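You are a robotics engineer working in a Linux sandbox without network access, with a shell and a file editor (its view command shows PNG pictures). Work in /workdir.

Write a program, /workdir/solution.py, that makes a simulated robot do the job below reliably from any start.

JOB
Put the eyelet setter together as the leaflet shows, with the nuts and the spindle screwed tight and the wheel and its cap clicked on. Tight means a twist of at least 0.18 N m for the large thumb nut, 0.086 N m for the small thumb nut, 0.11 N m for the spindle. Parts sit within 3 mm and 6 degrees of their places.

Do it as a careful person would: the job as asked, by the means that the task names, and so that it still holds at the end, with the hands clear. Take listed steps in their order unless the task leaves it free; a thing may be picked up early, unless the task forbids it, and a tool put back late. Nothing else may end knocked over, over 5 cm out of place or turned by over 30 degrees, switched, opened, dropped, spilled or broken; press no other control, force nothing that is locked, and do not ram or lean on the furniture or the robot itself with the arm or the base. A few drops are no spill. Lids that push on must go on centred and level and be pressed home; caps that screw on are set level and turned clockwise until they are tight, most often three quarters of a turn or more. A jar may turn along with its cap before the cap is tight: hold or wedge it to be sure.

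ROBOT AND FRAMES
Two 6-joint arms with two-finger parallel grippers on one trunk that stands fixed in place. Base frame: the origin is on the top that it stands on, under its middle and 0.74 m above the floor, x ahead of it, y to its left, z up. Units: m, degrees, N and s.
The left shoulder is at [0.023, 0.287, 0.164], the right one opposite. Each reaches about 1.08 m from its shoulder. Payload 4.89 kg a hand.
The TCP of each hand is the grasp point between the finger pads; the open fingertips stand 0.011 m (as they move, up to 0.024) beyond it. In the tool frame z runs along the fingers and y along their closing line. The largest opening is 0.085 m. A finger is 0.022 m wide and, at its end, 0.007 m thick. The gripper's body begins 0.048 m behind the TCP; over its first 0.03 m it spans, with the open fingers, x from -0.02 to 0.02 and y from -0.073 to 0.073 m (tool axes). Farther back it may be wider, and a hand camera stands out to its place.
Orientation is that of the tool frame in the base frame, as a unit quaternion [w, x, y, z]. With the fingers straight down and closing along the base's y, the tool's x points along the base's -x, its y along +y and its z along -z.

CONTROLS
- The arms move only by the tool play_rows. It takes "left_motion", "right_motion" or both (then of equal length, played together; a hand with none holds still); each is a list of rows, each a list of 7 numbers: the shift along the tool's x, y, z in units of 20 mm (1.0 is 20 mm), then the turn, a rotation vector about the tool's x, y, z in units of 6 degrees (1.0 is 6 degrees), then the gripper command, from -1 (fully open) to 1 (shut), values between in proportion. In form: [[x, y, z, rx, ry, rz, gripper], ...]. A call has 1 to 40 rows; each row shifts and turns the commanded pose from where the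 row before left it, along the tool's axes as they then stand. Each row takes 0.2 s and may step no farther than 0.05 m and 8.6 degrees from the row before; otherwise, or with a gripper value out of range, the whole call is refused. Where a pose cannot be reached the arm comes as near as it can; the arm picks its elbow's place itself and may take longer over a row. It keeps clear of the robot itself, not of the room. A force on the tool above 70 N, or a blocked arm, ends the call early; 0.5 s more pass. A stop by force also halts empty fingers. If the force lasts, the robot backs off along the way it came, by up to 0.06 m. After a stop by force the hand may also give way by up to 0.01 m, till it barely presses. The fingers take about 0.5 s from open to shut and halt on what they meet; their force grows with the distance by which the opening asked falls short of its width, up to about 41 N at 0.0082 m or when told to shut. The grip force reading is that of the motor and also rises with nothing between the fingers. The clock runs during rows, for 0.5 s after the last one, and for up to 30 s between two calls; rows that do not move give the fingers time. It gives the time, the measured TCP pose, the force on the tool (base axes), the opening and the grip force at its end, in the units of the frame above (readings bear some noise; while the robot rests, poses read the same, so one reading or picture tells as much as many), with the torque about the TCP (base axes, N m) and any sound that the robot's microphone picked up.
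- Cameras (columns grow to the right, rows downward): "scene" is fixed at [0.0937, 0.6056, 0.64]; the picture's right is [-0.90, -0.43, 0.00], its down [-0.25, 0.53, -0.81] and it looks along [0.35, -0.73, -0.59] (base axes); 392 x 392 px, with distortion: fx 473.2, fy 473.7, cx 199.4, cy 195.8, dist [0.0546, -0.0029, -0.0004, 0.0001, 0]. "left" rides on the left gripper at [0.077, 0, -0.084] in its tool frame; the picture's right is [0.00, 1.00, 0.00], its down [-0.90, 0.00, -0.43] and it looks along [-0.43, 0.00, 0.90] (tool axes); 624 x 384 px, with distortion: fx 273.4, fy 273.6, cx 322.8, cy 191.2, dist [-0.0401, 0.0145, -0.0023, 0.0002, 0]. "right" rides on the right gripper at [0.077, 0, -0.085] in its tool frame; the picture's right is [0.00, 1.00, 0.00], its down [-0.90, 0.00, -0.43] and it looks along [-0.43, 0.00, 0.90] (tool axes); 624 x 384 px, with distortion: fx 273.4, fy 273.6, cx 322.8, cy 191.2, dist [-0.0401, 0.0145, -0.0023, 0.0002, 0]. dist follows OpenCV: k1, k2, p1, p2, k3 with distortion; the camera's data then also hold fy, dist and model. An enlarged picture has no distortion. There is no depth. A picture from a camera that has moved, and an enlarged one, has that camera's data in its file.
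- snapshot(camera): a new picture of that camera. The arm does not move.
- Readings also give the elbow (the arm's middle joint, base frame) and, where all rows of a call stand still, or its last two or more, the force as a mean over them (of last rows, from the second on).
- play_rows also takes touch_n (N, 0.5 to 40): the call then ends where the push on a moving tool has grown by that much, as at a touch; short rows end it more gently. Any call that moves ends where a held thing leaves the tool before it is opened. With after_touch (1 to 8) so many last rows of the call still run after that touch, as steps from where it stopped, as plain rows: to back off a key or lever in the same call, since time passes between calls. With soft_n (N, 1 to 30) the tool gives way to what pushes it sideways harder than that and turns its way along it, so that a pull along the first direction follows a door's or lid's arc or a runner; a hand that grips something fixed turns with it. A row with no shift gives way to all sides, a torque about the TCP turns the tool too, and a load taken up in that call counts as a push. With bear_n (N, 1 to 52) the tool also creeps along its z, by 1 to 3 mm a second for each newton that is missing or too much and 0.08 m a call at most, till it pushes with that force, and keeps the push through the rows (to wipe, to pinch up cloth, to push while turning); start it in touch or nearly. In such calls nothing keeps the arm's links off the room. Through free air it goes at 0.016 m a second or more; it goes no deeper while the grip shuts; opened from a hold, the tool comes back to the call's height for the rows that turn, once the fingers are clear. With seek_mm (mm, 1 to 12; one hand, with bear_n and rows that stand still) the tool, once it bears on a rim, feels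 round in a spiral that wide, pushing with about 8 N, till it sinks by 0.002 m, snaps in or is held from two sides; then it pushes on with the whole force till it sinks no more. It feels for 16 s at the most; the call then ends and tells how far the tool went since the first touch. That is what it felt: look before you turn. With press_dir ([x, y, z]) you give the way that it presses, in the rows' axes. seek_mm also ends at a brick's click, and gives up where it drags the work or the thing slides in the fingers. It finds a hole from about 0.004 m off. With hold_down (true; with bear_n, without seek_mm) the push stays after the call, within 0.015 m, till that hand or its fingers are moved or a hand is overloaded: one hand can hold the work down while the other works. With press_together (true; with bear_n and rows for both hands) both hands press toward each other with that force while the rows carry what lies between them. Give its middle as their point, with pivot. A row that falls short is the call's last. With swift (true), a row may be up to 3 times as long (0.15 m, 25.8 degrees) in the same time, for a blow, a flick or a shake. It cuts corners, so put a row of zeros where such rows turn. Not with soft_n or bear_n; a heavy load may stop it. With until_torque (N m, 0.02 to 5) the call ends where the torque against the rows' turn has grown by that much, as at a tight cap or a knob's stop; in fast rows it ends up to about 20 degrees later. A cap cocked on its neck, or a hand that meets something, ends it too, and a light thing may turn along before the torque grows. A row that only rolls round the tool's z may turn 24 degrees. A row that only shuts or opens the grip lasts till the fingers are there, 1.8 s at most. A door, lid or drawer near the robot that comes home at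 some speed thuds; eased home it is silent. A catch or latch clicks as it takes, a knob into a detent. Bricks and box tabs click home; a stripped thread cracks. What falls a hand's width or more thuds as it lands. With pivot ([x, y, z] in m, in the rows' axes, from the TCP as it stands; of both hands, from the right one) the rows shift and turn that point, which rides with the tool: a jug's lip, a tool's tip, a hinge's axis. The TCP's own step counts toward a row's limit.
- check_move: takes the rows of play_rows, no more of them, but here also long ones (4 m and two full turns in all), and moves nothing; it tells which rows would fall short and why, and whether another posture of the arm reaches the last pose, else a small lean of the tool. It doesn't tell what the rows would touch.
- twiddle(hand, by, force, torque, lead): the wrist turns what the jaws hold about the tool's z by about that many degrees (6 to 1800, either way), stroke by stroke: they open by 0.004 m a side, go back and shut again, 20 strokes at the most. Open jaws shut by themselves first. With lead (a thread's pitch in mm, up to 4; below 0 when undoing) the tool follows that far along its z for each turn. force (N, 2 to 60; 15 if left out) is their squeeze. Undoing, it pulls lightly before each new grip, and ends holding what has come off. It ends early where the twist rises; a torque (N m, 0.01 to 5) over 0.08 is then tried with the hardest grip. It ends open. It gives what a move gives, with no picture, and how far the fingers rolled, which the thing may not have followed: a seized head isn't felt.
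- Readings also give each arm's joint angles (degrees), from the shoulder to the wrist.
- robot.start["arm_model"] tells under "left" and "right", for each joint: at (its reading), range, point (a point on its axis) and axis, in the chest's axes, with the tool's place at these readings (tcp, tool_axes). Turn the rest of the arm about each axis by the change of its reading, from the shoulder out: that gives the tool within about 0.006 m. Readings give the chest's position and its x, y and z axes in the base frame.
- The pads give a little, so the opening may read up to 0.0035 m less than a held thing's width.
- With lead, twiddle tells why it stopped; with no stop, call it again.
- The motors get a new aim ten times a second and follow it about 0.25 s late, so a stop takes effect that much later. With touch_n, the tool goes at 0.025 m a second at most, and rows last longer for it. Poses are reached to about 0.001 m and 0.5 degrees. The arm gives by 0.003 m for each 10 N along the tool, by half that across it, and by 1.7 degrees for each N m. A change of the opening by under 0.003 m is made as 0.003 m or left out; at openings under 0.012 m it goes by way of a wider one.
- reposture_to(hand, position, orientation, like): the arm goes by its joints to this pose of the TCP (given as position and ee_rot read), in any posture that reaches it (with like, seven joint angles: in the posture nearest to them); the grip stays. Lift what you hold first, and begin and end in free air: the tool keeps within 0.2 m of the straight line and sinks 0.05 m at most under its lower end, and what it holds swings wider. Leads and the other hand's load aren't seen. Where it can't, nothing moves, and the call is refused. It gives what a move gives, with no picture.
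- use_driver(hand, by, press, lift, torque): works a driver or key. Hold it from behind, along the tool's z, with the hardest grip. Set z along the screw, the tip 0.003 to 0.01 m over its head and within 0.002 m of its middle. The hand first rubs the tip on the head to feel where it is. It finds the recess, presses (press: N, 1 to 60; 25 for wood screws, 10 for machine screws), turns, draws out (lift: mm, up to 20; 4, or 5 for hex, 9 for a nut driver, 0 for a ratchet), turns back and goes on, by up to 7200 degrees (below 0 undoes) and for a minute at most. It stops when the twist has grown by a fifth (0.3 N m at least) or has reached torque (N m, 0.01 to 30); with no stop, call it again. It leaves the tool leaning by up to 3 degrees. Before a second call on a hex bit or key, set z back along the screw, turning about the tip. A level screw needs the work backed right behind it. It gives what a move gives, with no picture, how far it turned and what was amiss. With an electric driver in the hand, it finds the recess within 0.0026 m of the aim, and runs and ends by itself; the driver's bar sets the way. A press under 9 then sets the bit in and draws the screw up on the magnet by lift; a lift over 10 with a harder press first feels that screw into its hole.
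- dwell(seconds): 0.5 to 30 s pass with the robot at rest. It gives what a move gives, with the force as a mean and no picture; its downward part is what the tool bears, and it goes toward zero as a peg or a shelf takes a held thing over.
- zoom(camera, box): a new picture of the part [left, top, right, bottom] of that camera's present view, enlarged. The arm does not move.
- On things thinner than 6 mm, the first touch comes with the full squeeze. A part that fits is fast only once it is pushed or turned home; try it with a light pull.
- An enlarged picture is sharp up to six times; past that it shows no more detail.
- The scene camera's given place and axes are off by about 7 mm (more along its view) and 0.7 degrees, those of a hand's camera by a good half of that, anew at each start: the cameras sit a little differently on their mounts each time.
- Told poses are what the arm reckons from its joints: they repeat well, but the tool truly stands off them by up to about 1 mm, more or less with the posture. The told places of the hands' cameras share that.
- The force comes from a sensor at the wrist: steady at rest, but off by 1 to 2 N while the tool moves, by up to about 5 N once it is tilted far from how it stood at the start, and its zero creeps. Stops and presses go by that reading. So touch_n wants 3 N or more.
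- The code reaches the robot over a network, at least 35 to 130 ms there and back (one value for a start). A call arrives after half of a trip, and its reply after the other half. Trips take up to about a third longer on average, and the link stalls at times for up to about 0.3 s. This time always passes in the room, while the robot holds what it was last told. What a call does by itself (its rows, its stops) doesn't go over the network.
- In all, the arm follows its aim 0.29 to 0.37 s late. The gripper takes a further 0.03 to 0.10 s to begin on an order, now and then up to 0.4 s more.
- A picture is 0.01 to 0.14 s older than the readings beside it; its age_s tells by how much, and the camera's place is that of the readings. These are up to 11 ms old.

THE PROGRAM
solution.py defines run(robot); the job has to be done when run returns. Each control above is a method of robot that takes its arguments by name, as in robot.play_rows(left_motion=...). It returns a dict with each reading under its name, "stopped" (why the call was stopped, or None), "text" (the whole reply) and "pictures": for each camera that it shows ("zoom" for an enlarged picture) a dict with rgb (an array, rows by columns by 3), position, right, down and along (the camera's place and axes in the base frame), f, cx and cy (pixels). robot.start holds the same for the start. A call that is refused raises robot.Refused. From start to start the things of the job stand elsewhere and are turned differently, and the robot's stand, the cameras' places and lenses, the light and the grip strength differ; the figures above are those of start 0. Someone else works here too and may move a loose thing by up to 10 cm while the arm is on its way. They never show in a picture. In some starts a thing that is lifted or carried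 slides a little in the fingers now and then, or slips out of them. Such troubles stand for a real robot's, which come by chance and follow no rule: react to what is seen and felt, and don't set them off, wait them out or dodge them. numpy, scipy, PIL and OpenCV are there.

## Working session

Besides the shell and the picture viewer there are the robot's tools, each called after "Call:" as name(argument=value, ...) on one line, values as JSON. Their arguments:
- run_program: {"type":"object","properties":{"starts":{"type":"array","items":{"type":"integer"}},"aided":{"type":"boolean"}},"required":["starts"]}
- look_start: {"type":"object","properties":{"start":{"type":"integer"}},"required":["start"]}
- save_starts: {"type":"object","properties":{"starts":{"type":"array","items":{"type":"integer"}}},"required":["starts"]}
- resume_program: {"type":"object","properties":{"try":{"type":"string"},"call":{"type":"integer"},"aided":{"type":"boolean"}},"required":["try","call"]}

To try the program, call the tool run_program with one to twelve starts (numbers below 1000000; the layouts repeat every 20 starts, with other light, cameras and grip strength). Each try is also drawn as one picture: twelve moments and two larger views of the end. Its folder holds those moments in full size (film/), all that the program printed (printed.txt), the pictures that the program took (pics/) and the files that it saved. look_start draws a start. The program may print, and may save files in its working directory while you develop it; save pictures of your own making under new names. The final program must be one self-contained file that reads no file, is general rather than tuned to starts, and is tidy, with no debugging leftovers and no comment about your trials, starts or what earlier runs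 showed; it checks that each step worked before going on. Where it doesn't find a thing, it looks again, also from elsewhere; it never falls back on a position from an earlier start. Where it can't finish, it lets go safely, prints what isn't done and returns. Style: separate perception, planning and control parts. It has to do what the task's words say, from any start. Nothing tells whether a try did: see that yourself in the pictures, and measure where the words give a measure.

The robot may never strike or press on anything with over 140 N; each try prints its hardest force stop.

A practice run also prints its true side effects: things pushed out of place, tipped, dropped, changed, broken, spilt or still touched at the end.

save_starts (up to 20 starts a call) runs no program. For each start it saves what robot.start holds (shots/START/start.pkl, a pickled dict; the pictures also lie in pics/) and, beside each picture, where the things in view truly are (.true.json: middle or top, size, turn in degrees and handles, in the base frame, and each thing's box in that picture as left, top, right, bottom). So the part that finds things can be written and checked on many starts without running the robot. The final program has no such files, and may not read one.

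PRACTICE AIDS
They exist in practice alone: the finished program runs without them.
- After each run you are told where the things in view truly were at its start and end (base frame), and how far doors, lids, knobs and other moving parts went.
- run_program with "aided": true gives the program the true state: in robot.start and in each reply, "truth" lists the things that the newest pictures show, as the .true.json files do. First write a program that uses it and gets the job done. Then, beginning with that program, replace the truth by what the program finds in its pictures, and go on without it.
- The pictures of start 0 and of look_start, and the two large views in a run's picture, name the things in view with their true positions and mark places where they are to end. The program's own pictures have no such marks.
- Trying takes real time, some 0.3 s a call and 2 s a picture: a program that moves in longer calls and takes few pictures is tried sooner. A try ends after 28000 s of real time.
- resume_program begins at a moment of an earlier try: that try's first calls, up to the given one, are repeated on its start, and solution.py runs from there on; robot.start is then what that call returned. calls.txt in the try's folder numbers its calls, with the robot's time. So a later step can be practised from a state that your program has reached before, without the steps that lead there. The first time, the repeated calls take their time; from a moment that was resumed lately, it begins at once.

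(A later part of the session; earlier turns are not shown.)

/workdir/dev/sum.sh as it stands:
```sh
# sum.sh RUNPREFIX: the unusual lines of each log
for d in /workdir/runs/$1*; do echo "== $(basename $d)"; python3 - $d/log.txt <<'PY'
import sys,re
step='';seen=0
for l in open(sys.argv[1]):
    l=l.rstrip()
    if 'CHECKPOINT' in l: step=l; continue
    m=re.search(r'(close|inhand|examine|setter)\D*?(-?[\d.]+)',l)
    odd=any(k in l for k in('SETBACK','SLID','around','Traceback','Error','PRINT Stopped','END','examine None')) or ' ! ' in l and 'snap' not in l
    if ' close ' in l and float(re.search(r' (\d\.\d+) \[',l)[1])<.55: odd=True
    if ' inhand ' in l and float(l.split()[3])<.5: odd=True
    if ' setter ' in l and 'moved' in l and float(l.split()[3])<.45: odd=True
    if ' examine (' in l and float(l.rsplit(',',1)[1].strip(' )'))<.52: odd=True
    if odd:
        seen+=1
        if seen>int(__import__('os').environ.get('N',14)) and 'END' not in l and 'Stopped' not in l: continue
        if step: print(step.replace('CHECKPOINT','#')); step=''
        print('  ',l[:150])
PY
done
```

Call:
run_program(starts=[62,63,50,55,57,52])

```text
start 62: the program ran to its end; ended at 513 s after 333 calls; force stops 0; side effects: none; picture: runs/033_start62/film.png
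truly, at the start (base frame, m): lower die middle [0.48, 0.195, 0.037], turned -90.0 degrees; cloth fence middle [0.261, 0.046, 0.016], turned 9.0 degrees; return spring middle [0.296, 0.092, 0.029], turned -40.0 degrees; buffer middle [0.241, 0.33, 0.015], turned 26.0 degrees; return spring middle [0.443, -0.223, 0.029], turned 175.0 degrees; buffer middle [0.317, -0.051, 0.015], turned 50.0 degrees; ram plate middle [0.373, 0.299, 0.016], turned -96.0 degrees; top punch middle [0.388, -0.163, 0.028], turned -161.0 degrees; yoke middle [0.305, -0.248, 0.016], turned -87.0 degrees; large thumb nut middle [0.27, 0.263, 0.016], turned -154.0 degrees; large thumb nut middle [0.265, -0.075, 0.016], turned 90.0 degrees; small thumb nut middle [0.291, 0.158, 0.016], turned 180.0 degrees; spindle middle [0.461, -0.116, 0.022], turned 56.0 degrees; hand wheel middle [0.454, 0.335, 0.02], turned -140.0 degrees; hub cap middle [0.47, -0.014, 0.015], turned 71.0 degrees; leaflet middle [0.634, 0.06, 0.142], turned -90.0 degrees
truly, at the end (base frame, m): lower die middle [0.368, 0.06, 0.031], turned -120.0 degrees; cloth fence middle [0.416, 0.06, 0.038], turned -90.0 degrees; return spring middle [0.233, 0.13, 0.019], turned -123.0 degrees; buffer middle [0.241, 0.33, 0.015], turned 26.0 degrees; return spring middle [0.443, -0.223, 0.029], turned 175.0 degrees; buffer middle [0.317, -0.051, 0.015], turned 50.0 degrees; ram plate middle [0.373, 0.299, 0.016], turned -96.0 degrees; top punch middle [0.388, -0.163, 0.028], turned -162.0 degrees; yoke middle [0.305, -0.248, 0.016], turned -87.0 degrees; large thumb nut middle [0.27, 0.263, 0.016], turned -154.0 degrees; large thumb nut middle [0.265, -0.075, 0.016], turned 90.0 degrees; small thumb nut middle [0.416, 0.04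, 0.052], turned -78.0 degrees; spindle middle [0.452, -0.11, 0.022], turned 146.0 degrees; hand wheel middle [0.454, 0.335, 0.02], turned -140.0 degrees; hub cap middle [0.47, -0.014, 0.015], turned 71.0 degrees
Stopped, since something is in the way at the return spring. Not fitted: return spring, return spring, ram plate, buffer, buffer, top punch, yoke, large thumb nut, large thumb nut, spindle, hand wheel, hub cap.

start 63: the program ran to its end; ended at 1273 s after 742 calls; force stops 0; side effects: none; picture: runs/033_start63/film.png
truly, at the start (base frame, m): lower die middle [0.48, 0.095, 0.037], turned -90.0 degrees; cloth fence middle [0.253, -0.056, 0.016], turned -158.0 degrees; return spring middle [0.365, 0.277, 0.029], turned -35.0 degrees; buffer middle [0.506, -0.14, 0.015], turned -72.0 degrees; return spring middle [0.4, -0.323, 0.029], turned -70.0 degrees; buffer middle [0.261, -0.128, 0.015], turned -84.0 degrees; ram plate middle [0.353, 0.169, 0.016], turned -101.0 degrees; top punch middle [0.308, -0.319, 0.028], turned 33.0 degrees; yoke middle [0.31, -0.255, 0.016], turned 3.0 degrees; large thumb nut middle [0.202, 0.156, 0.012], turned -60.0 degrees; large thumb nut middle [0.319, -0.163, 0.016], turned 118.0 degrees; small thumb nut middle [0.357, 0.066, 0.016], turned -133.0 degrees; spindle middle [0.46, -0.213, 0.022], turned -96.0 degrees; hand wheel middle [0.455, 0.255, 0.02], turned -168.0 degrees; hub cap middle [0.519, -0.284, 0.015], turned 31.0 degrees; leaflet middle [0.634, -0.04, 0.142], turned -90.0 degrees
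truly, at the end (base frame, m): lower die middle [0.369, -0.04, 0.031], turned -105.0 degrees; cloth fence middle [0.417, -0.04, 0.038], turned -90.0 degrees; return spring middle [0.368, -0.088, 0.051], turned -78.0 degrees; buffer middle [0.368, -0.088, 0.091], turned -72.0 degrees; return spring middle [0.368, 0.008, 0.051], turned -27.0 degrees; ram plate middle [0.368, -0.041, 0.078], turned -90.0 degrees; yoke middle [0.369, -0.04, 0.113], turned 90.0 degrees; large thumb nut middle [0.368, -0.088, 0.127], turned -98.0 degrees; large thumb nut middle [0.368, 0.008, 0.127], turned -82.0 degrees; small thumb nut middle [0.416, -0.06, 0.052], turned -120.0 degrees; hand wheel middle [0.369, -0.04, 0.151], turned 147.0 degrees; hub cap middle [0.369, -0.04, 0.162], turned 76.0 degrees
The eyelet setter is put together.

start 50: the program ran to its end; ended at 148 s after 122 calls; force stops 0; side effects: press fence is still touched; picture: runs/033_start50/film.png
truly, at the start (base frame, m): lower die middle [0.43, 0.145, 0.037], turned -90.0 degrees; cloth fence middle [0.132, -0.017, 0.009], turned 100.0 degrees; return spring middle [0.415, 0.293, 0.029], turned 159.0 degrees; buffer middle [0.328, -0.11, 0.015], turned -22.0 degrees; return spring middle [0.243, 0.035, 0.029], turned 60.0 degrees; buffer middle [0.285, -0.125, 0.015], turned -90.0 degrees; ram plate middle [0.26, 0.225, 0.016], turned -2.0 degrees; top punch middle [0.445, -0.047, 0.028], turned 30.0 degrees; yoke middle [0.257, -0.28, 0.016], turned 134.0 degrees; large thumb nut middle [0.062, 0.097, 0.007], turned 44.0 degrees; large thumb nut middle [0.244, -0.096, 0.016], turned 1.0 degrees; small thumb nut middle [0.375, 0.293, 0.016], turned -10.0 degrees; spindle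 middle [0.364, -0.283, 0.022], turned 131.0 degrees; hand wheel middle [0.252, 0.318, 0.02], turned 35.0 degrees; hub cap middle [0.455, -0.232, 0.015], turned 122.0 degrees; leaflet middle [0.584, 0.01, 0.142], turned -90.0 degrees
truly, at the end (base frame, m): lower die middle [0.43, 0.145, 0.037], turned -90.0 degrees; cloth fence middle [0.454, -0.5, 0.324], turned -90.0 degrees; return spring middle [0.415, 0.293, 0.029], turned 159.0 degrees; buffer middle [0.328, -0.11, 0.015], turned -22.0 degrees; return spring middle [0.243, 0.035, 0.029], turned 60.0 degrees; buffer middle [0.285, -0.125, 0.015], turned -90.0 degrees; ram plate middle [0.26, 0.225, 0.016], turned -2.0 degrees; top punch middle [0.445, -0.047, 0.028], turned 30.0 degrees; yoke middle [0.257, -0.28, 0.016], turned 134.0 degrees; large thumb nut middle [0.062, 0.097, 0.007], turned 44.0 degrees; large thumb nut middle [0.244, -0.096, 0.016], turned 1.0 degrees; small thumb nut middle [0.375, 0.293, 0.016], turned -10.0 degrees; spindle middle [0.364, -0.283, 0.022], turned 131.0 degrees; hand wheel middle [0.252, 0.318, 0.02], turned 35.0 degrees; hub cap middle [0.455, -0.232, 0.015], turned 122.0 degrees
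Stopped, since the hand has no room to fit the cloth fence as it holds it. Not fitted: cloth fence, lower die, small thumb nut, return spring, return spring, ram plate, buffer, buffer, top punch, yoke, large thumb nut, large thumb nut, spindle, hand wheel, hub cap.

start 55: the program ran to its end; ended at 786 s after 535 calls; force stops 0; side effects: none; picture: runs/033_start55/film.png
truly, at the start (base frame, m): lower die middle [0.43, 0.095, 0.037], turned -90.0 degrees; cloth fence middle [0.17, 0.002, 0.016], turned -173.0 degrees; return spring middle [0.503, 0.212, 0.029], turned -53.0 degrees; buffer middle [0.147, 0.204, 0.011], turned -93.0 degrees; return spring middle [0.337, -0.33, 0.029], turned 136.0 degrees; buffer middle [0.24, -0.129, 0.015], turned 60.0 degrees; ram plate middle [0.263, 0.157, 0.016], turned -14.0 degrees; top punch middle [0.242, -0.331, 0.028], turned -152.0 degrees; yoke middle [0.26, -0.255, 0.016], turned 3.0 degrees; large thumb nut middle [0.175, 0.08, 0.016], turned -26.0 degrees; large thumb nut middle [0.215, -0.175, 0.016], turned 90.0 degrees; small thumb nut middle [0.456, 0.271, 0.016], turned 31.0 degrees; spindle middle [0.39, -0.191, 0.022], turned -11.0 degrees; hand wheel middle [0.304, 0.239, 0.02], turned 170.0 degrees; hub cap middle [0.294, -0.181, 0.015], turned -86.0 degrees; leaflet middle [0.584, -0.04, 0.142], turned -90.0 degrees
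truly, at the end (base frame, m): lower die middle [0.305, -0.05, 0.031], turned -99.0 degrees; cloth fence middle [0.353, -0.049, 0.038], turned -91.0 degrees; return spring middle [0.305, -0.097, 0.051], turned -80.0 degrees; buffer middle [0.305, -0.097, 0.091], turned -176.0 degrees; buffer middle [0.305, -0.002, 0.091], turned 20.0 degrees; ram plate middle [0.305, -0.049, 0.078], turned -90.0 degrees; top punch middle [0.304, -0.049, 0.078], turned -100.0 degrees; yoke middle [0.33, 0.121, 0.016], turned -31.0 degrees; large thumb nut middle [0.175, 0.08, 0.016], turned -26.0 degrees; large thumb nut middle [0.215, -0.175, 0.016], turned 90.0 degrees; small thumb nut middle [0.353, -0.07, 0.052], turned -77.0 degrees; spindle middle [0.388, -0.201, 0.022], turned -101.0 degrees; hand wheel middle [0.304, 0.239, 0.02], turned 170.0 degrees; hub cap middle [0.294, -0.181, 0.015], turned -86.0 degrees
Stopped, since the setter isn't where it was. Not fitted: yoke, large thumb nut, large thumb nut, spindle, hand wheel, hub cap.

start 57: the program ran to its end; ended at 1037 s after 620 calls; force stops 0; side effects: none; picture: runs/033_start57/film.png
truly, at the start (base frame, m): lower die middle [0.48, 0.095, 0.037], turned -90.0 degrees; cloth fence middle [0.248, -0.02, 0.016], turned -92.0 degrees; return spring middle [0.375, 0.069, 0.029], turned 49.0 degrees; buffer middle [0.357, 0.115, 0.015], turned -41.0 degrees; return spring middle [0.519, -0.279, 0.029], turned -46.0 degrees; buffer middle [0.335, -0.147, 0.015], turned -15.0 degrees; ram plate middle [0.411, 0.266, 0.016], turned -86.0 degrees; top punch middle [0.44, -0.166, 0.028], turned -29.0 degrees; yoke middle [0.293, -0.254, 0.016], turned -75.0 degrees; large thumb nut middle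 [0.204, 0.101, 0.013], turned -79.0 degrees; large thumb nut middle [0.268, -0.126, 0.016], turned -31.0 degrees; small thumb nut middle [0.529, 0.246, 0.016], turned -43.0 degrees; spindle middle [0.397, -0.317, 0.022], turned 131.0 degrees; hand wheel middle [0.481, 0.162, 0.02], turned -17.0 degrees; hub cap middle [0.418, 0.076, 0.015], turned -127.0 degrees; leaflet middle [0.634, -0.04, 0.142], turned -90.0 degrees
truly, at the end (base frame, m): lower die middle [0.368, -0.041, 0.031], turned -106.0 degrees; cloth fence middle [0.415, -0.04, 0.038], turned -90.0 degrees; return spring middle [0.367, 0.008, 0.051], turned 49.0 degrees; return spring middle [0.367, -0.088, 0.051], turned -17.0 degrees; buffer middle [0.368, 0.008, 0.091], turned -58.0 degrees; ram plate middle [0.368, -0.04, 0.078], turned -90.0 degrees; yoke middle [0.367, -0.04, 0.113], turned 90.0 degrees; large thumb nut middle [0.368, -0.088, 0.127], turned -116.0 degrees; large thumb nut middle [0.368, 0.008, 0.127], turned 132.0 degrees; small thumb nut middle [0.416, -0.06, 0.052], turned -150.0 degrees; spindle middle [0.367, -0.04, 0.126], turned 59.0 degrees; hand wheel middle [0.367, -0.04, 0.151], turned -17.0 degrees; hub cap middle [0.367, -0.04, 0.162], turned -170.0 degrees
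The eyelet setter is put together.

start 52: the program ran to its end; ended at 1086 s after 630 calls; force stops 0; side effects: none; picture: runs/033_start52/film.png
truly, at the start (base frame, m): lower die middle [0.43, 0.095, 0.037], turned -90.0 degrees; cloth fence middle [0.164, -0.062, 0.016], turned -10.0 degrees; return spring middle [0.348, 0.231, 0.029], turned 147.0 degrees; buffer middle [0.438, 0.039, 0.015], turned 174.0 degrees; return spring middle [0.373, -0.294, 0.029], turned -178.0 degrees; buffer middle [0.285, -0.175, 0.015], turned -90.0 degrees; ram plate middle [0.195, 0.233, 0.016], turned 19.0 degrees; top punch middle [0.252, -0.329, 0.028], turned 125.0 degrees; yoke middle [0.26, -0.255, 0.016], turned 3.0 degrees; large thumb nut middle [0.202, 0.012, 0.016], turned 68.0 degrees; large thumb nut middle [0.237, -0.132, 0.016], turned -88.0 degrees; small thumb nut middle [0.327, -0.151, 0.016], turned -92.0 degrees; spindle middle [0.369, -0.337, 0.022], turned -52.0 degrees; hand wheel middle [0.418, 0.192, 0.02], turned 169.0 degrees; hub cap middle [0.291, -0.33, 0.015], turned -159.0 degrees; leaflet middle [0.584, -0.04, 0.142], turned -90.0 degrees
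truly, at the end (base frame, m): lower die middle [0.318, -0.04, 0.031], turned -105.0 degrees; cloth fence middle [0.366, -0.04, 0.038], turned -90.0 degrees; return spring middle [0.317, -0.088, 0.051], turned 117.0 degrees; buffer middle [0.318, -0.088, 0.091], turned 173.0 degrees; return spring middle [0.318, 0.008, 0.051], turned -178.0 degrees; ram plate middle [0.318, -0.041, 0.078], turned -90.0 degrees; yoke middle [0.318, -0.041, 0.113], turned 90.0 degrees; large thumb nut middle [0.318, -0.088, 0.127], turned -168.0 degrees; large thumb nut middle [0.318, 0.008, 0.127], turned 79.0 degrees; small thumb nut middle [0.366, -0.06, 0.052], turned -76.0 degrees; hand wheel middle [0.318, -0.041, 0.151], turned 140.0 degrees; hub cap middle [0.318, -0.041, 0.162], turned -116.0 degrees
The eyelet setter is put together.
```

```bash
cd /workdir
sh dev/sum.sh 033
```

```text
== 033_start50
   [12 17] SETBACK the pictures of the base don't agree
[58 66] # 0 cloth fence
   [74 97]    ! play_rows None {'right hand out of reach, approached as far as the arm can': 'row 16 (row 16: the arm would meet the other arm; short by 
   [76 100]    ! play_rows None {'right hand out of reach, approached as far as the arm can': 'row 1 (row 1: the arm would meet the other arm; short by 0
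   [78 102] SETBACK the hand didn't get where it should
   [79 103] SETBACK the hand has no room to fit the cloth fence as it holds it
   [80 104]    ! play_rows None {'right hand out of reach, approached as far as the arm can': 'row 2 (row 2: the arm would meet the other arm; short by 0
   [82 107]    ! play_rows None {'right hand out of reach, approached as far as the arm can': 'row 1 (row 1: the arm would meet the other arm; short by 0
   [84 108] SETBACK the hand didn't get where it should
   [84 108] SETBACK the hand has no room to fit the cloth fence as it holds it
   [85 110]    ! play_rows None {'right hand out of reach, approached as far as the arm can': 'row 1 (row 1: the arm would meet the other arm; short by 0
   [87 112]    ! play_rows None {'right hand out of reach, approached as far as the arm can': 'row 1 (row 1: the arm would meet the other arm; short by 0
   [89 114] SETBACK the hand didn't get where it should
   [89 114] SETBACK the hand has no room to fit the cloth fence as it holds it
   [90 115]    ! play_rows None {'right hand out of reach, approached as far as the arm can': 'row 1 (row 1: the arm would meet the other arm; short by 0
   [109 134] PRINT Stopped, since the hand has no room to fit the cloth fence as it holds it. Not fitted: cloth fence, lower die, small thumb nut, return
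   [122 148] END
== 033_start52
[181 310] # 4 return spring
   [196 332]  inhand 0.98 was 0.77 prior off [ 0.05 -0.05 -0.  ] SLID [ 2.96  0.2  -4.14] -4.6
[459 800] # 12 spindle
   [462 804]  close spindle 0.19 [ 386.8 -358.7   21.8] t90.0 y123 moved [ 2.5  -1.18 -0.  ]
   [471 813]  around ('[ 377.  -365.5   22.4] t90.2 y-23', 0.64)
[580 1020] # 14 hub cap
   [630 1086] END
== 033_start55
[191 318] # 4 return spring
   [206 339]  inhand 0.9 was 0.82 prior off [-0.28  0.11  0.  ] SLID [0.6  0.06 0.18] 3.63
[280 444] # 7 buffer
   [328 511]    ! play_rows stopped in row 1 (left hand): the held thing left the tool; the commanded pose is now the measured one {}
   [329 511] SETBACK the hand didn't get where it should
[384 585] # 9 yoke
   [447 670] SETBACK the yoke doesn't go into its place
   [452 675]  setter 0.09 moved [-0.  0.] 0.0
   [452 675] SETBACK the setter isn't where it was
   [456 680]  inhand 0.78 was 0.82 prior off [ 0.21  0.46 -0.  ] SLID [ 0.4  -0.13  8.72] 5.4
   [474 710]  setter 0.11 moved [-0. -0.] -0.0
   [474 710] SETBACK the setter isn't where it was
   [477 713]  setter 0.14 moved [ 0. -0.] 0.0
   [477 713] SETBACK the setter isn't where it was
   [481 718]  inhand 0.83 was 0.84 prior off [-0.04 -0.1  -0.01] SLID [0.27 0.03 3.82] 0.39
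   [498 738]  setter 0.14 moved [0. 0.] -0.0
   [498 738] SETBACK the setter isn't where it was
   [525 769] PRINT Stopped, since the setter isn't where it was. Not fitted: yoke, large thumb nut, large thumb nut, spindle, hand wheel, hub cap.
   [535 786] END
== 033_start57
[67 84] # 1 lower die
   [78 102]    ! play_rows stopped in row 3 (left hand): the held thing left the tool; the commanded pose is now the measured one {}
   [78 102] SETBACK the lower die slipped from the fingers
   [89 112]  around None
[251 390] # 6 buffer
   [261 408]    ! play_rows stopped in row 1 (right hand): the held thing left the tool; the commanded pose is now the measured one {}
[410 656] # 11 large thumb nut
   [414 666]  close large thumb nut 0.51 [209.1  99.8   6.1] t50.8 y-172 moved [0.36 0.31 0.01]
   [423 674]  around ('[208.2 100.4   7.7] t45.8 y-166', 0.74)
[482 798] # 12 spindle
   [486 806]  close spindle 0.37 [ 400.5 -353.3   22. ] t90.1 y-84 moved [ 1.18 -6.86  0.01]
   [495 814]  around ('[ 381.3 -291.1   22. ] t89.8 y-170', 0.78)
[590 997] # 14 hub cap
   [620 1037] END
== 033_start62
[168 300] # 3 return spring
   [171 303]  close return spring 0.12 [300.   91.5   9. ] t0.2 y-0 moved [ 4.   -0.57 -0.  ]
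   [180 312]  around ('[216.  140.9  16.8] t85.9 y-99', 0.6)
   [183 317]  close return spring 0.45 [216.8 138.8  16.8] t85.9 y-98 moved [ 1.06 -1.72 -0.01]
   [192 326]  around ('[210.1 120.   17.6] t89.6 y14', 0.56)
   [197 336] SETBACK something is in the way at the return spring
   [202 341]  close return spring 0.3 [208.2 122.   17.6] t89.6 y15 moved [-1.93  2.32 -0.  ]
   [211 350]  around ('[209.9 119.5  17.5] t89.2 y-9', 0.6)
   [216 360] SETBACK something is in the way at the return spring
   [221 365]  close return spring 0.29 [208.5 119.9  17.5] t89.2 y-7 moved [-1.43  1.15 -0.  ]
   [230 374]  around ('[210.  118.8  19.7] t89.3 y-39', 0.57)
   [235 384] SETBACK something is in the way at the return spring
   [240 389]  close return spring 0.29 [208.1 118.9  19.7] t89.3 y-39 moved [-1.94  0.06 -0.  ]
   [249 398]  around ('[210.2 119.6  17.5] t89.4 y-5', 0.58)
   [254 408] SETBACK something is in the way at the return spring
   [330 505] PRINT Stopped, since something is in the way at the return spring. Not fitted: return spring, return spring, ram plate, buffer, buffer, top 
   [333 513] END
== 033_start63
[277 452] # 8 top punch
   [349 565] SETBACK the top punch doesn't go into its place
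   [356 573]  inhand 0.72 was 0.67 prior off [-0.17 -0.64  0.  ] SLID [-1.01  0.03  2.79] -3.3
   [358 575]  setter 0.42 moved [-0.19 -0.27] -0.04
[368 588] # 9 yoke
   [380 603]  setter 0.36 moved [-0.13 -0.21] -0.17
[465 773] # 11 large thumb nut
   [469 783]  close large thumb nut 0.3 [201.7 155.    0.1] t0.0 y-0 moved [ 0.08 -1.95  0.  ]
   [478 792]  around ('[205.8 156.6   5.2] t35.7 y168', 0.77)
[543 931] # 12 spindle
   [547 940]  close spindle 0.31 [ 457.2 -244.2   21.9] t90.0 y-92 moved [-0.07 -4.41 -0.  ]
   [556 948]  around ('[ 447.  -240.3   22. ] t90.0 y176', 0.69)
[692 1196] # 14 hub cap
   [742 1273] END
```

```bash
cd /workdir && wc -l src/*.py && ls runs | tail -20 && ls dev
```

```text
  104 src/a_head.py
  141 src/b_shapes.py
  182 src/c_things.py
  177 src/d_see.py
  185 src/e_find.py
  189 src/e_know.py
  319 src/f_plan.py
  178 src/g_control.py
  475 src/h_job.py
 1950 total
024_start0
025_start0
026_start0
027_start0
028_start0
029_start0
030_start0
031_start41
031_start42
031_start43
031_start44
031_start45
031_start46
032_start42
033_start50
033_start52
033_start55
033_start57
033_start62
033_start63
base0.py
bench0.pkl
bench1.pkl
bench10.pkl
bench11.pkl
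bench12.pkl
bench13.pkl
bench14.pkl
bench15.pkl
bench16.pkl
bench17.pkl
bench18.pkl
bench19.pkl
bench2.pkl
bench3.pkl
bench4.pkl
bench5.pkl
bench6.pkl
bench7.pkl
bench8.pkl
bench9.pkl
c1.py
cal.pkl
cal.py
cal2.py
cal3.py
calib0.py
col.py
corr0.pkl
det.py
det2.py
det2.sh
detsum.py
e1.py
e10.py
e11.py
e2.py
e3.py
e4.py
e5.py
e6.py
e7.py
e8.py
e9.py
gridov.py
h.py
mk.sh
mont.py
none.py
plan.py
prof.py
r1.py
r2.py
res.sh
show.py
stitch.py
stub1.py
sum.sh
tail.py
util.py
```

```bash
cd /workdir && cat src/a_head.py src/b_shapes.py src/c_things.py
```

```text
"""Puts the eyelet setter together with two arms and their hand cameras.

Parts of this file: geometry, the models of the things, perception, planning, control, the job.
Lengths are in metres unless they are marked as millimetres; angles are in degrees.
"""
from collections import Counter
from contextlib import suppress
from dataclasses import dataclass, field
from functools import cached_property, lru_cache
from itertools import chain, islice, product

import cv2
import numpy as np
from numpy.lib.stride_tricks import sliding_window_view
from scipy import ndimage
from scipy.linalg import block_diag
from scipy.optimize import Bounds, LinearConstraint, milp
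from scipy.spatial.transform import Rotation

# ======================================================================================
# Geometry
# ======================================================================================

MM = 0.001
X, Y, Z = np.eye(3)


def unit(v):
    v = np.asarray(v, float)
    return v / np.maximum(np.linalg.norm(v, axis=-1, keepdims=True), 1e-12)


def norm(v):
    return float(np.linalg.norm(v))


def turn(axis, degrees):
    return Rotation.from_rotvec(unit(axis) * np.radians(degrees)).as_matrix()


def turn_between(a, b):
    """The smallest rotation that takes direction a to direction b."""
    a, b = unit(a), unit(b)
    axis = np.cross(a, b)
    if norm(axis) < 1e-9:
        axis = np.cross(a, X if abs(a[0]) < 0.9 else Y)
    return turn(axis, angle_between(a, b))


def angle_between(a, b):
    return float(np.degrees(np.arccos(np.clip(unit(a) @ unit(b), -1, 1))))


def heading(v):
    return float(np.degrees(np.arctan2(v[1], v[0])))


def wrap(degrees, period=360):
    return (degrees + period / 2) % period - period / 2


class Pose:
    """A rigid frame: rotation R and origin p."""

    def __init__(self, p=(0, 0, 0), R=None):
        self.p = np.array(p, float)
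        self.R = np.eye(3) if R is None else np.array(R, float)

    def __matmul__(self, other):
        R = self.R @ other.R
        return Pose(self.at(other.p), R @ (1.5 * np.eye(3) - 0.5 * R.T @ R))     # keeps rounding errors from growing

    def inverse(self):
        return Pose(-self.R.T @ self.p, self.R.T)

    def at(self, points):
        return np.asarray(points, float) @ self.R.T + self.p

    def local(self, points):
        return (np.asarray(points, float) - self.p) @ self.R

    def shifted(self, shift):
        return Pose(self.p + shift, self.R)

    def turned(self, rotation, about=None):
        about = self.p if about is None else about
        return Pose(about + rotation @ (self.p - about), rotation @ self.R)

    def nudged(self, twist):
        """Shifted by twist[:3] and turned about its origin by twist[3:] (radians)."""
        return Pose(self.p + twist[:3], Rotation.from_rotvec(twist[3:]).as_matrix() @ self.R)

    @property
    def axis(self):
        return self.R[:, 2]

    @property
    def tilt(self):
        return angle_between(self.axis, Z)

    @property
    def yaw(self):
        return heading(self.R[:, 0])



# ======================================================================================
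# Shapes (given in millimetres)
# ======================================================================================

def ring(radius, z, count, centre=(0, 0)):
    """Points of a level circle and its tangents there."""
    a = (np.arange(count) + 0.5) * 2 * np.pi / count
    points = np.c_[centre[0] + radius * np.cos(a), centre[1] + radius * np.sin(a), np.full(count, z)]
    return points, np.c_[-np.sin(a), np.cos(a), np.zeros(count)]


def line(a, b, spacing):
    """Points of a straight edge, short of its ends, and its direction there."""
    count = int(np.clip(norm(b - a) / spacing, 1, 48))
    t = ((np.arange(count) + 0.5) / count)[:, None]
    return a + t * (b - a), np.tile(unit(b - a), (count, 1))


class Turned:
    """A round solid. Its profile lists (radius, height) from the foot to the top."""

    def __init__(self, *profile, centre=(0, 0)):
        self.profile = np.array(profile, float) * MM
        self.centre = np.array(centre, float) * MM
        widest = self.profile[:, 0].max()
        self.low = np.r_[self.centre - widest, self.profile[0, 1]]
        self.high = np.r_[self.centre + widest, self.profile[-1, 1]]
        self.creases = [ring(r, z, int(np.clip(r / (0.3 * MM), 12, 64)), self.centre) for r, z in self.profile]
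        self.hulls = [np.vstack([ring(r0, z0, 20, self.centre)[0], ring(r1, z1, 20, self.centre)[0]])
                      for (r0, z0), (r1, z1) in zip(self.profile, self.profile[1:]) if z1 > z0]

    def contains(self, points, margin=0.0):
        r, z = self.profile.T
        radius = np.interp(points[..., 2], z + 1e-8 * np.arange(len(z)), r)
        across = np.hypot(points[..., 0] - self.centre[0], points[..., 1] - self.centre[1])
        return (across < radius + margin) & (points[..., 2] > z[0] - margin) & (points[..., 2] < z[-1] + margin)

    def flanks(self, eye):
        """The lines along which the round sides turn away from the eye."""
        lines = []
        toward = eye[:2] - self.centre
        for (r0, z0), (r1, z1) in zip(self.profile, self.profile[1:]):
            if z1 - z0 < 2.5 * MM:
                continue
            grazing = (r0 + (r1 - r0) * (eye[2] - z0) / (z1 - z0)) / max(norm(toward), 1e-9)
            if abs(grazing) >= 1:
                continue
            for side in (1, -1):
                a = np.arctan2(toward[1], toward[0]) + side * np.arccos(grazing)
                out = np.array([np.cos(a), np.sin(a)])
                lines.append(line(np.r_[self.centre + r0 * out, z0], np.r_[self.centre + r1 * out, z1], 1.6 * MM))
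        return lines


class Block:
    """A box between two corners."""

    def __init__(self, corner, opposite):
        self.low, self.high = np.minimum(corner, opposite) * MM, np.maximum(corner, opposite) * MM
        self.hulls = [np.array([np.where([i & 1, i & 2, i & 4], self.high, self.low) for i in range(8)])]

    @cached_property
    def creases(self):
        corners = self.hulls[0]
        return [line(corners[i], corners[i | bit], 2.2 * MM) for i in range(8) for bit in (1, 2, 4) if not i & bit]

    def contains(self, points, margin=0.0):
        return ((points > self.low - margin) & (points < self.high + margin)).all(axis=-1)

    def flanks(self, eye):
        return []


def slab(length, width, height):
    return Block((-length / 2, -width / 2, 0), (length / 2, width / 2, height))


def bore(diameter, foot, top, centre=(0, 0)):
    return Turned((diameter / 2, foot), (diameter / 2, top), centre=centre)


class Shape:
    """Solids with bores through them."""

    def __init__(self, solids, bores=()):
        self.solids, self.bores = list(solids), list(bores)
        self.hulls = [hull for solid in self.solids for hull in solid.hulls]
        self.vertices = np.vstack(self.hulls)
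        self.lows, self.highs = np.array([s.low for s in self.solids]), np.array([s.high for s in self.solids])
        self.low, self.high = self.lows.min(axis=0), self.highs.max(axis=0)
        self.middle = (self.low + self.high) / 2
        self.radius = float(np.linalg.norm(self.vertices - self.middle, axis=1).max())

    @cached_property
    def skin(self):
        """Points all over the surface."""
        points = [p for solid in self.solids for p, _ in solid.creases]
        for solid in self.solids:
            step = max(3 * MM, norm(solid.high - solid.low) / 45)
            axes = [np.linspace(a, b, int((b - a) / step) + 2) for a, b in zip(solid.low, solid.high)]
            grid = np.stack(np.meshgrid(*axes), axis=-1).reshape(-1, 3)
            points.append(grid[solid.contains(grid, 0.1 * MM) & ~solid.contains(grid, -step)])
        return np.vstack(points)

    def contains(self, points, margin=0.0):
        inside = np.any([solid.contains(points, margin) for solid in self.solids], axis=0)
        for hole in self.bores:
            inside &= ~hole.contains(points, -margin)
        return inside

    def edges(self, eye):
        """Points and tangents of all creases and of the outline as seen from the eye, hidden ones too."""
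        found = [edge for part in self.solids + self.bores for edge in part.creases]
        found += [edge for solid in self.solids for edge in solid.flanks(eye)]
        return np.vstack([p for p, _ in found]), np.vstack([t for _, t in found])

    def hides(self, points, eye, margin=-0.12 * MM):
        """Which of the points lie behind this shape, grown by the margin, as seen from the eye."""
        rays = eye - points
        hidden = np.zeros(len(points), bool)
        spans = (np.array([self.lows - margin, self.highs + margin])[:, :, None] - points) / (rays + 1e-12)
        enters = np.maximum(spans.min(axis=0).max(axis=-1), 0)
        leaves = np.minimum(spans.max(axis=0).min(axis=-1), 1)
        for solid, enter, leave in zip(self.solids, enters, leaves):
            crossing = (leave > enter) & ~hidden
            if crossing.any():
                along = enter[crossing, None] + (leave - enter)[crossing, None] * np.linspace(0.1, 0.99, 20) ** 2
                samples = points[crossing, None] + along[..., None] * rays[crossing, None]
                inside = solid.contains(samples, margin)
                for hole in self.bores:
                    inside &= ~hole.contains(samples, -margin)
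                hidden[crossing] = inside.any(axis=1)
        return hidden

    def distance(self, points):
        """From each point to the nearest of the boxes around the solids."""
        outside = np.maximum(self.lows[:, None] - points, points - self.highs[:, None])
        return np.where((outside < 0).all(axis=-1), outside.max(axis=-1),
                        np.linalg.norm(np.maximum(outside, 0), axis=-1)).min(axis=0)


# ======================================================================================
# The things of the job
# ======================================================================================

@dataclass(frozen=True)
class Hold:
    """A stretch of a thing, along its z, that the jaws can close on."""
    width: float
    low: float
    high: float


@dataclass(frozen=True, eq=False)
class Kind:
    """A sort of thing. Its frame stands in the middle of its foot, with z up as it is when fitted."""
    name: str
    shape: Shape
    colour: str = None
    holds: tuple = ()               # the best first
    tips: float = 0.0               # z of the fingertips in a straight grasp
    round: bool = True
    reversible: bool = False        # fits as well upside down
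    shank: float = 0.0              # so much of it goes into a holder
    soft: bool = False
    crisp: float = 1.0              # how well its edges show in a picture

    @property
    def width(self):
        return self.holds[0].width


def part(name, colour, solids, bores, holds, tips, shank=0, **traits):
    holds = tuple(Hold(*np.multiply(hold, MM)) for hold in holds)
    return Kind(name, Shape(solids, bores), colour, holds, tips * MM, shank=shank * MM, **traits)


def thumb_nut(radius, collar):
    return Turned((collar, 0), (collar, 4), (radius, 4), (radius, 13), (radius - 1, 14))


def bar_holes(outer, inner):
    return [bore(outer, 0, 14, (48, 0)), bore(outer, 0, 14, (-48, 0)), bore(inner, 0, 14)]


FENCE = part("cloth fence", "red", [slab(71.7, 17.7, 14)], [bore(7, 0, 14, (20, 0)), bore(6.2, 0, 14, (-24, 0))],
             holds=[(18, 0, 14)], tips=3, round=False, reversible=True)
DIE = part("lower die", "brass",
           [Turned((4.8, 0), (6, 1.2), (6, 16), (11, 16), (11, 27.4), (10.4, 28), (3.5, 28), (3.5, 30.2), (2, 32))], [],
           holds=[(22, 16, 28), (12, 0, 16)], tips=18.5, shank=16)
SMALL_NUT = part("small thumb nut", "black", [thumb_nut(11, 7)], [bore(6.7, 0, 14)], holds=[(22, 4, 13)], tips=3)
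SPRING = part("return spring", "steel", [Turned((10.3, 0), (10.3, 39))], [bore(14.6, 0, 39)],
              holds=[(20.6, 0, 40)], tips=30, reversible=True, crisp=0.75)
RAM = part("ram plate", "steel", [slab(127.5, 31.5, 14)], bar_holes(13.6, 13.1),
           holds=[(32, 0, 14)], tips=3, round=False, reversible=True)
BUFFER = part("buffer", "orange", [Turned((10, 0), (11, 1), (11, 11), (10, 12))], [bore(13, 0, 12)],
              holds=[(22, 1, 11)], tips=2.5, reversible=True, soft=True)
PUNCH = part("top punch", "black", [Turned((5, 0), (6, 1), (6, 26), (10, 26), (10, 36.4), (9.4, 37))], [],
             holds=[(20, 26, 37), (12, 0, 26)], tips=28, shank=26)
YOKE = part("yoke", "green", [slab(127.6, 33.5, 14)], bar_holes(9.2, 13.3),
            holds=[(34, 0, 14)], tips=3, round=False, reversible=True)
LARGE_NUT = part("large thumb nut", "brass", [thumb_nut(14, 9)], [bore(8.6, 0, 14)], holds=[(28, 4, 13)], tips=3)
SPINDLE = part("spindle", "steel",
               [Turned((4.6, 0), (5.6, 1.2), (5.6, 22), (13, 22), (13, 42), (5, 42), (5, 55), (4, 56))], [],
               holds=[(26, 22, 42), (11.5, 0, 22), (10, 42, 56)], tips=31, shank=22, crisp=0.8)
WHEEL = part("hand wheel", "black",
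             [Turned((29, 0), (29, 12), (27, 14), (9.5, 14), (9.5, 16), (3.5, 16), (3.5, 20.2), (2.7, 21))], [],
             holds=[(58, 0, 12)], tips=3)
CAP = part("hub cap", "red", [Turned((9.5, 0), (9.5, 8.5), (7, 12))], [], holds=[(19, 0, 8.5)], tips=1.5)

COLUMN = (5.9, 22), (5.9, 96.2), (5, 97.1), (3.9, 97.1), (3.9, 123), (3, 123.9)
BASE = Kind("base", Shape([slab(109.35, 149.15, 22), Turned(*COLUMN, centre=(-12, 48)), Turned(*COLUMN, centre=(-12, -48)),
                           Turned((2.5, 22), (2.5, 37.9), (1.7, 38.7), centre=(36, 24)),
                           Turned((2.85, 22), (2.85, 47), (2, 47.8), centre=(36, -20))],
                          [bore(13, 0, 22, (-12, 0))]), "green", round=False)
HOLDER = Kind("holder", Shape([Turned((16, 0), (16, 28))], [bore(13.3, 0, 28)]), "wood")
MAT_TOP = 9 * MM
MAT = Kind("mat", Shape([slab(520, 700, MAT_TOP / MM)]), round=False)
LEAFLET = Kind("leaflet", Shape([Block((0, -210, -4), (328, 210, 0))]), round=False)
MAST = Kind("mast", Shape([Turned((46, 0), (46, 30), (26, 30), (26, 900), centre=(-10, 0)), Block((-80, -28, 0), (76, 28, 125))]))
ARM_FOOT = Kind("arm's foot", Shape([Turned((80, 0), (80, 230))]))


@dataclass(frozen=True)
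class Step:
    """One part of the leaflet. Places are in millimetres in the base's frame."""
    kind: Kind
    host: Kind                      # what it goes on or into
    place: tuple                    # of its foot when it is fitted
    entry: float                    # height of its foot where it first meets the host
    catch: float = 0.0              # height of its foot where its thread or its snap begins
    pitch: float = 0.0
    twist: float = 0.0              # N m that count as tight
    short: float = 0.0              # it has to be let go so far above its place

    @property
    def seat(self):
        return Pose(np.array(self.place) * MM, turn(Z, 0 if self.kind.round else -90))

    @property
    def way(self):
        """How far it goes down from where it first meets the host."""
        return (self.entry - self.place[2]) * MM

    @property
    def last_stretch(self):
        """How much of that way it doesn't go by being lowered."""
        return (self.catch - self.place[2] if self.catch else self.short) * MM


STEPS = (
    Step(FENCE, BASE, (36, 0, 22), entry=48),
    Step(DIE, BASE, (-12, 0, 6), entry=22),
    Step(SMALL_NUT, BASE, (36, -20, 36), entry=48, catch=42, pitch=1.0, twist=0.086),
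    Step(SPRING, BASE, (-12, 48, 22), entry=124, short=4),
    Step(SPRING, BASE, (-12, -48, 22), entry=124, short=4),
    Step(RAM, BASE, (-12, 0, 62), entry=124),
    Step(BUFFER, BASE, (-12, 48, 76), entry=124),
    Step(BUFFER, BASE, (-12, -48, 76), entry=124),
    Step(PUNCH, RAM, (-12, 0, 50), entry=76),
    Step(YOKE, BASE, (-12, 0, 97), entry=124),
    Step(LARGE_NUT, BASE, (-12, 48, 111), entry=124, catch=118.5, pitch=1.25, twist=0.18),
    Step(LARGE_NUT, BASE, (-12, -48, 111), entry=124, catch=118.5, pitch=1.25, twist=0.18),
    Step(SPINDLE, YOKE, (-12, 0, 89), entry=111, catch=100, pitch=1.75, twist=0.11),
    Step(WHEEL, SPINDLE, (-12, 0, 131), entry=145, catch=132.5),
    Step(CAP, WHEEL, (-12, 0, 147), entry=152, catch=148),
)

WIDEST_GAP = 0.085


def tip_reach(gap):
    """How far the fingertips stand beyond the TCP."""
    return float(np.interp(gap / MM, [0, 20, 30, 40, 50, 60, 70, 85], [24.1, 24, 23.5, 22.5, 21, 18.9, 16.3, 10.7])) * MM


def finger_boxes(gap):
    """The fingers and their links in the tool frame."""
    half, tip = gap / 2 / MM, tip_reach(gap) / MM
    boxes = []
    for side in (1, -1):
        boxes += [Block((-11, side * half, tip), (11, side * (half + 7.5), tip - 38)),
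                  Block((-11, side * half, tip - 6), (11, side * (half + 15), tip - 38)),
                  Block((-14, side * half, tip - 32), (14, side * (half + 29), tip - 57)),
                  Block((-19, side * half, -32), (19, side * max(half + 29, 55), -48))]
    return boxes + [Block((-20, -75, -48), (20, 75, -103))]


@lru_cache(maxsize=64)
def gripper_shape(gap):
    return Shape(finger_boxes(gap) + [Block((-56, -15, -84), (-28, 15, -123)), Block((62, -15, -80), (101, 15, -122)),
                                      Block((-38, -38, -103), (62, 38, -190))])


@dataclass(eq=False)
class Thing:
    kind: Kind
    pose: Pose
    score: float = 0.0

    @property
    def middle(self):
        return self.pose.at(self.kind.shape.middle)

    @property
    def top(self):
        return float(self.pose.at(self.kind.shape.vertices)[:, 2].max())

    @property
    def skin(self):
        return self.pose.at(self.kind.shape.skin)

    def overlaps(self, other):
        """Whether the two could not both be where they are."""
        if norm(self.middle - other.middle) > self.kind.shape.radius + other.kind.shape.radius:
            return False
        return any(a.kind.shape.contains(a.pose.local(b.skin), -0.5 * MM).mean() > 0.08
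                   or norm(a.middle - b.middle) < 6 * MM for a, b in ((self, other), (other, self)))

    def hides(self, points, eye, margin):
        return self.kind.shape.hides(self.pose.local(points), self.pose.local(eye), margin)
```

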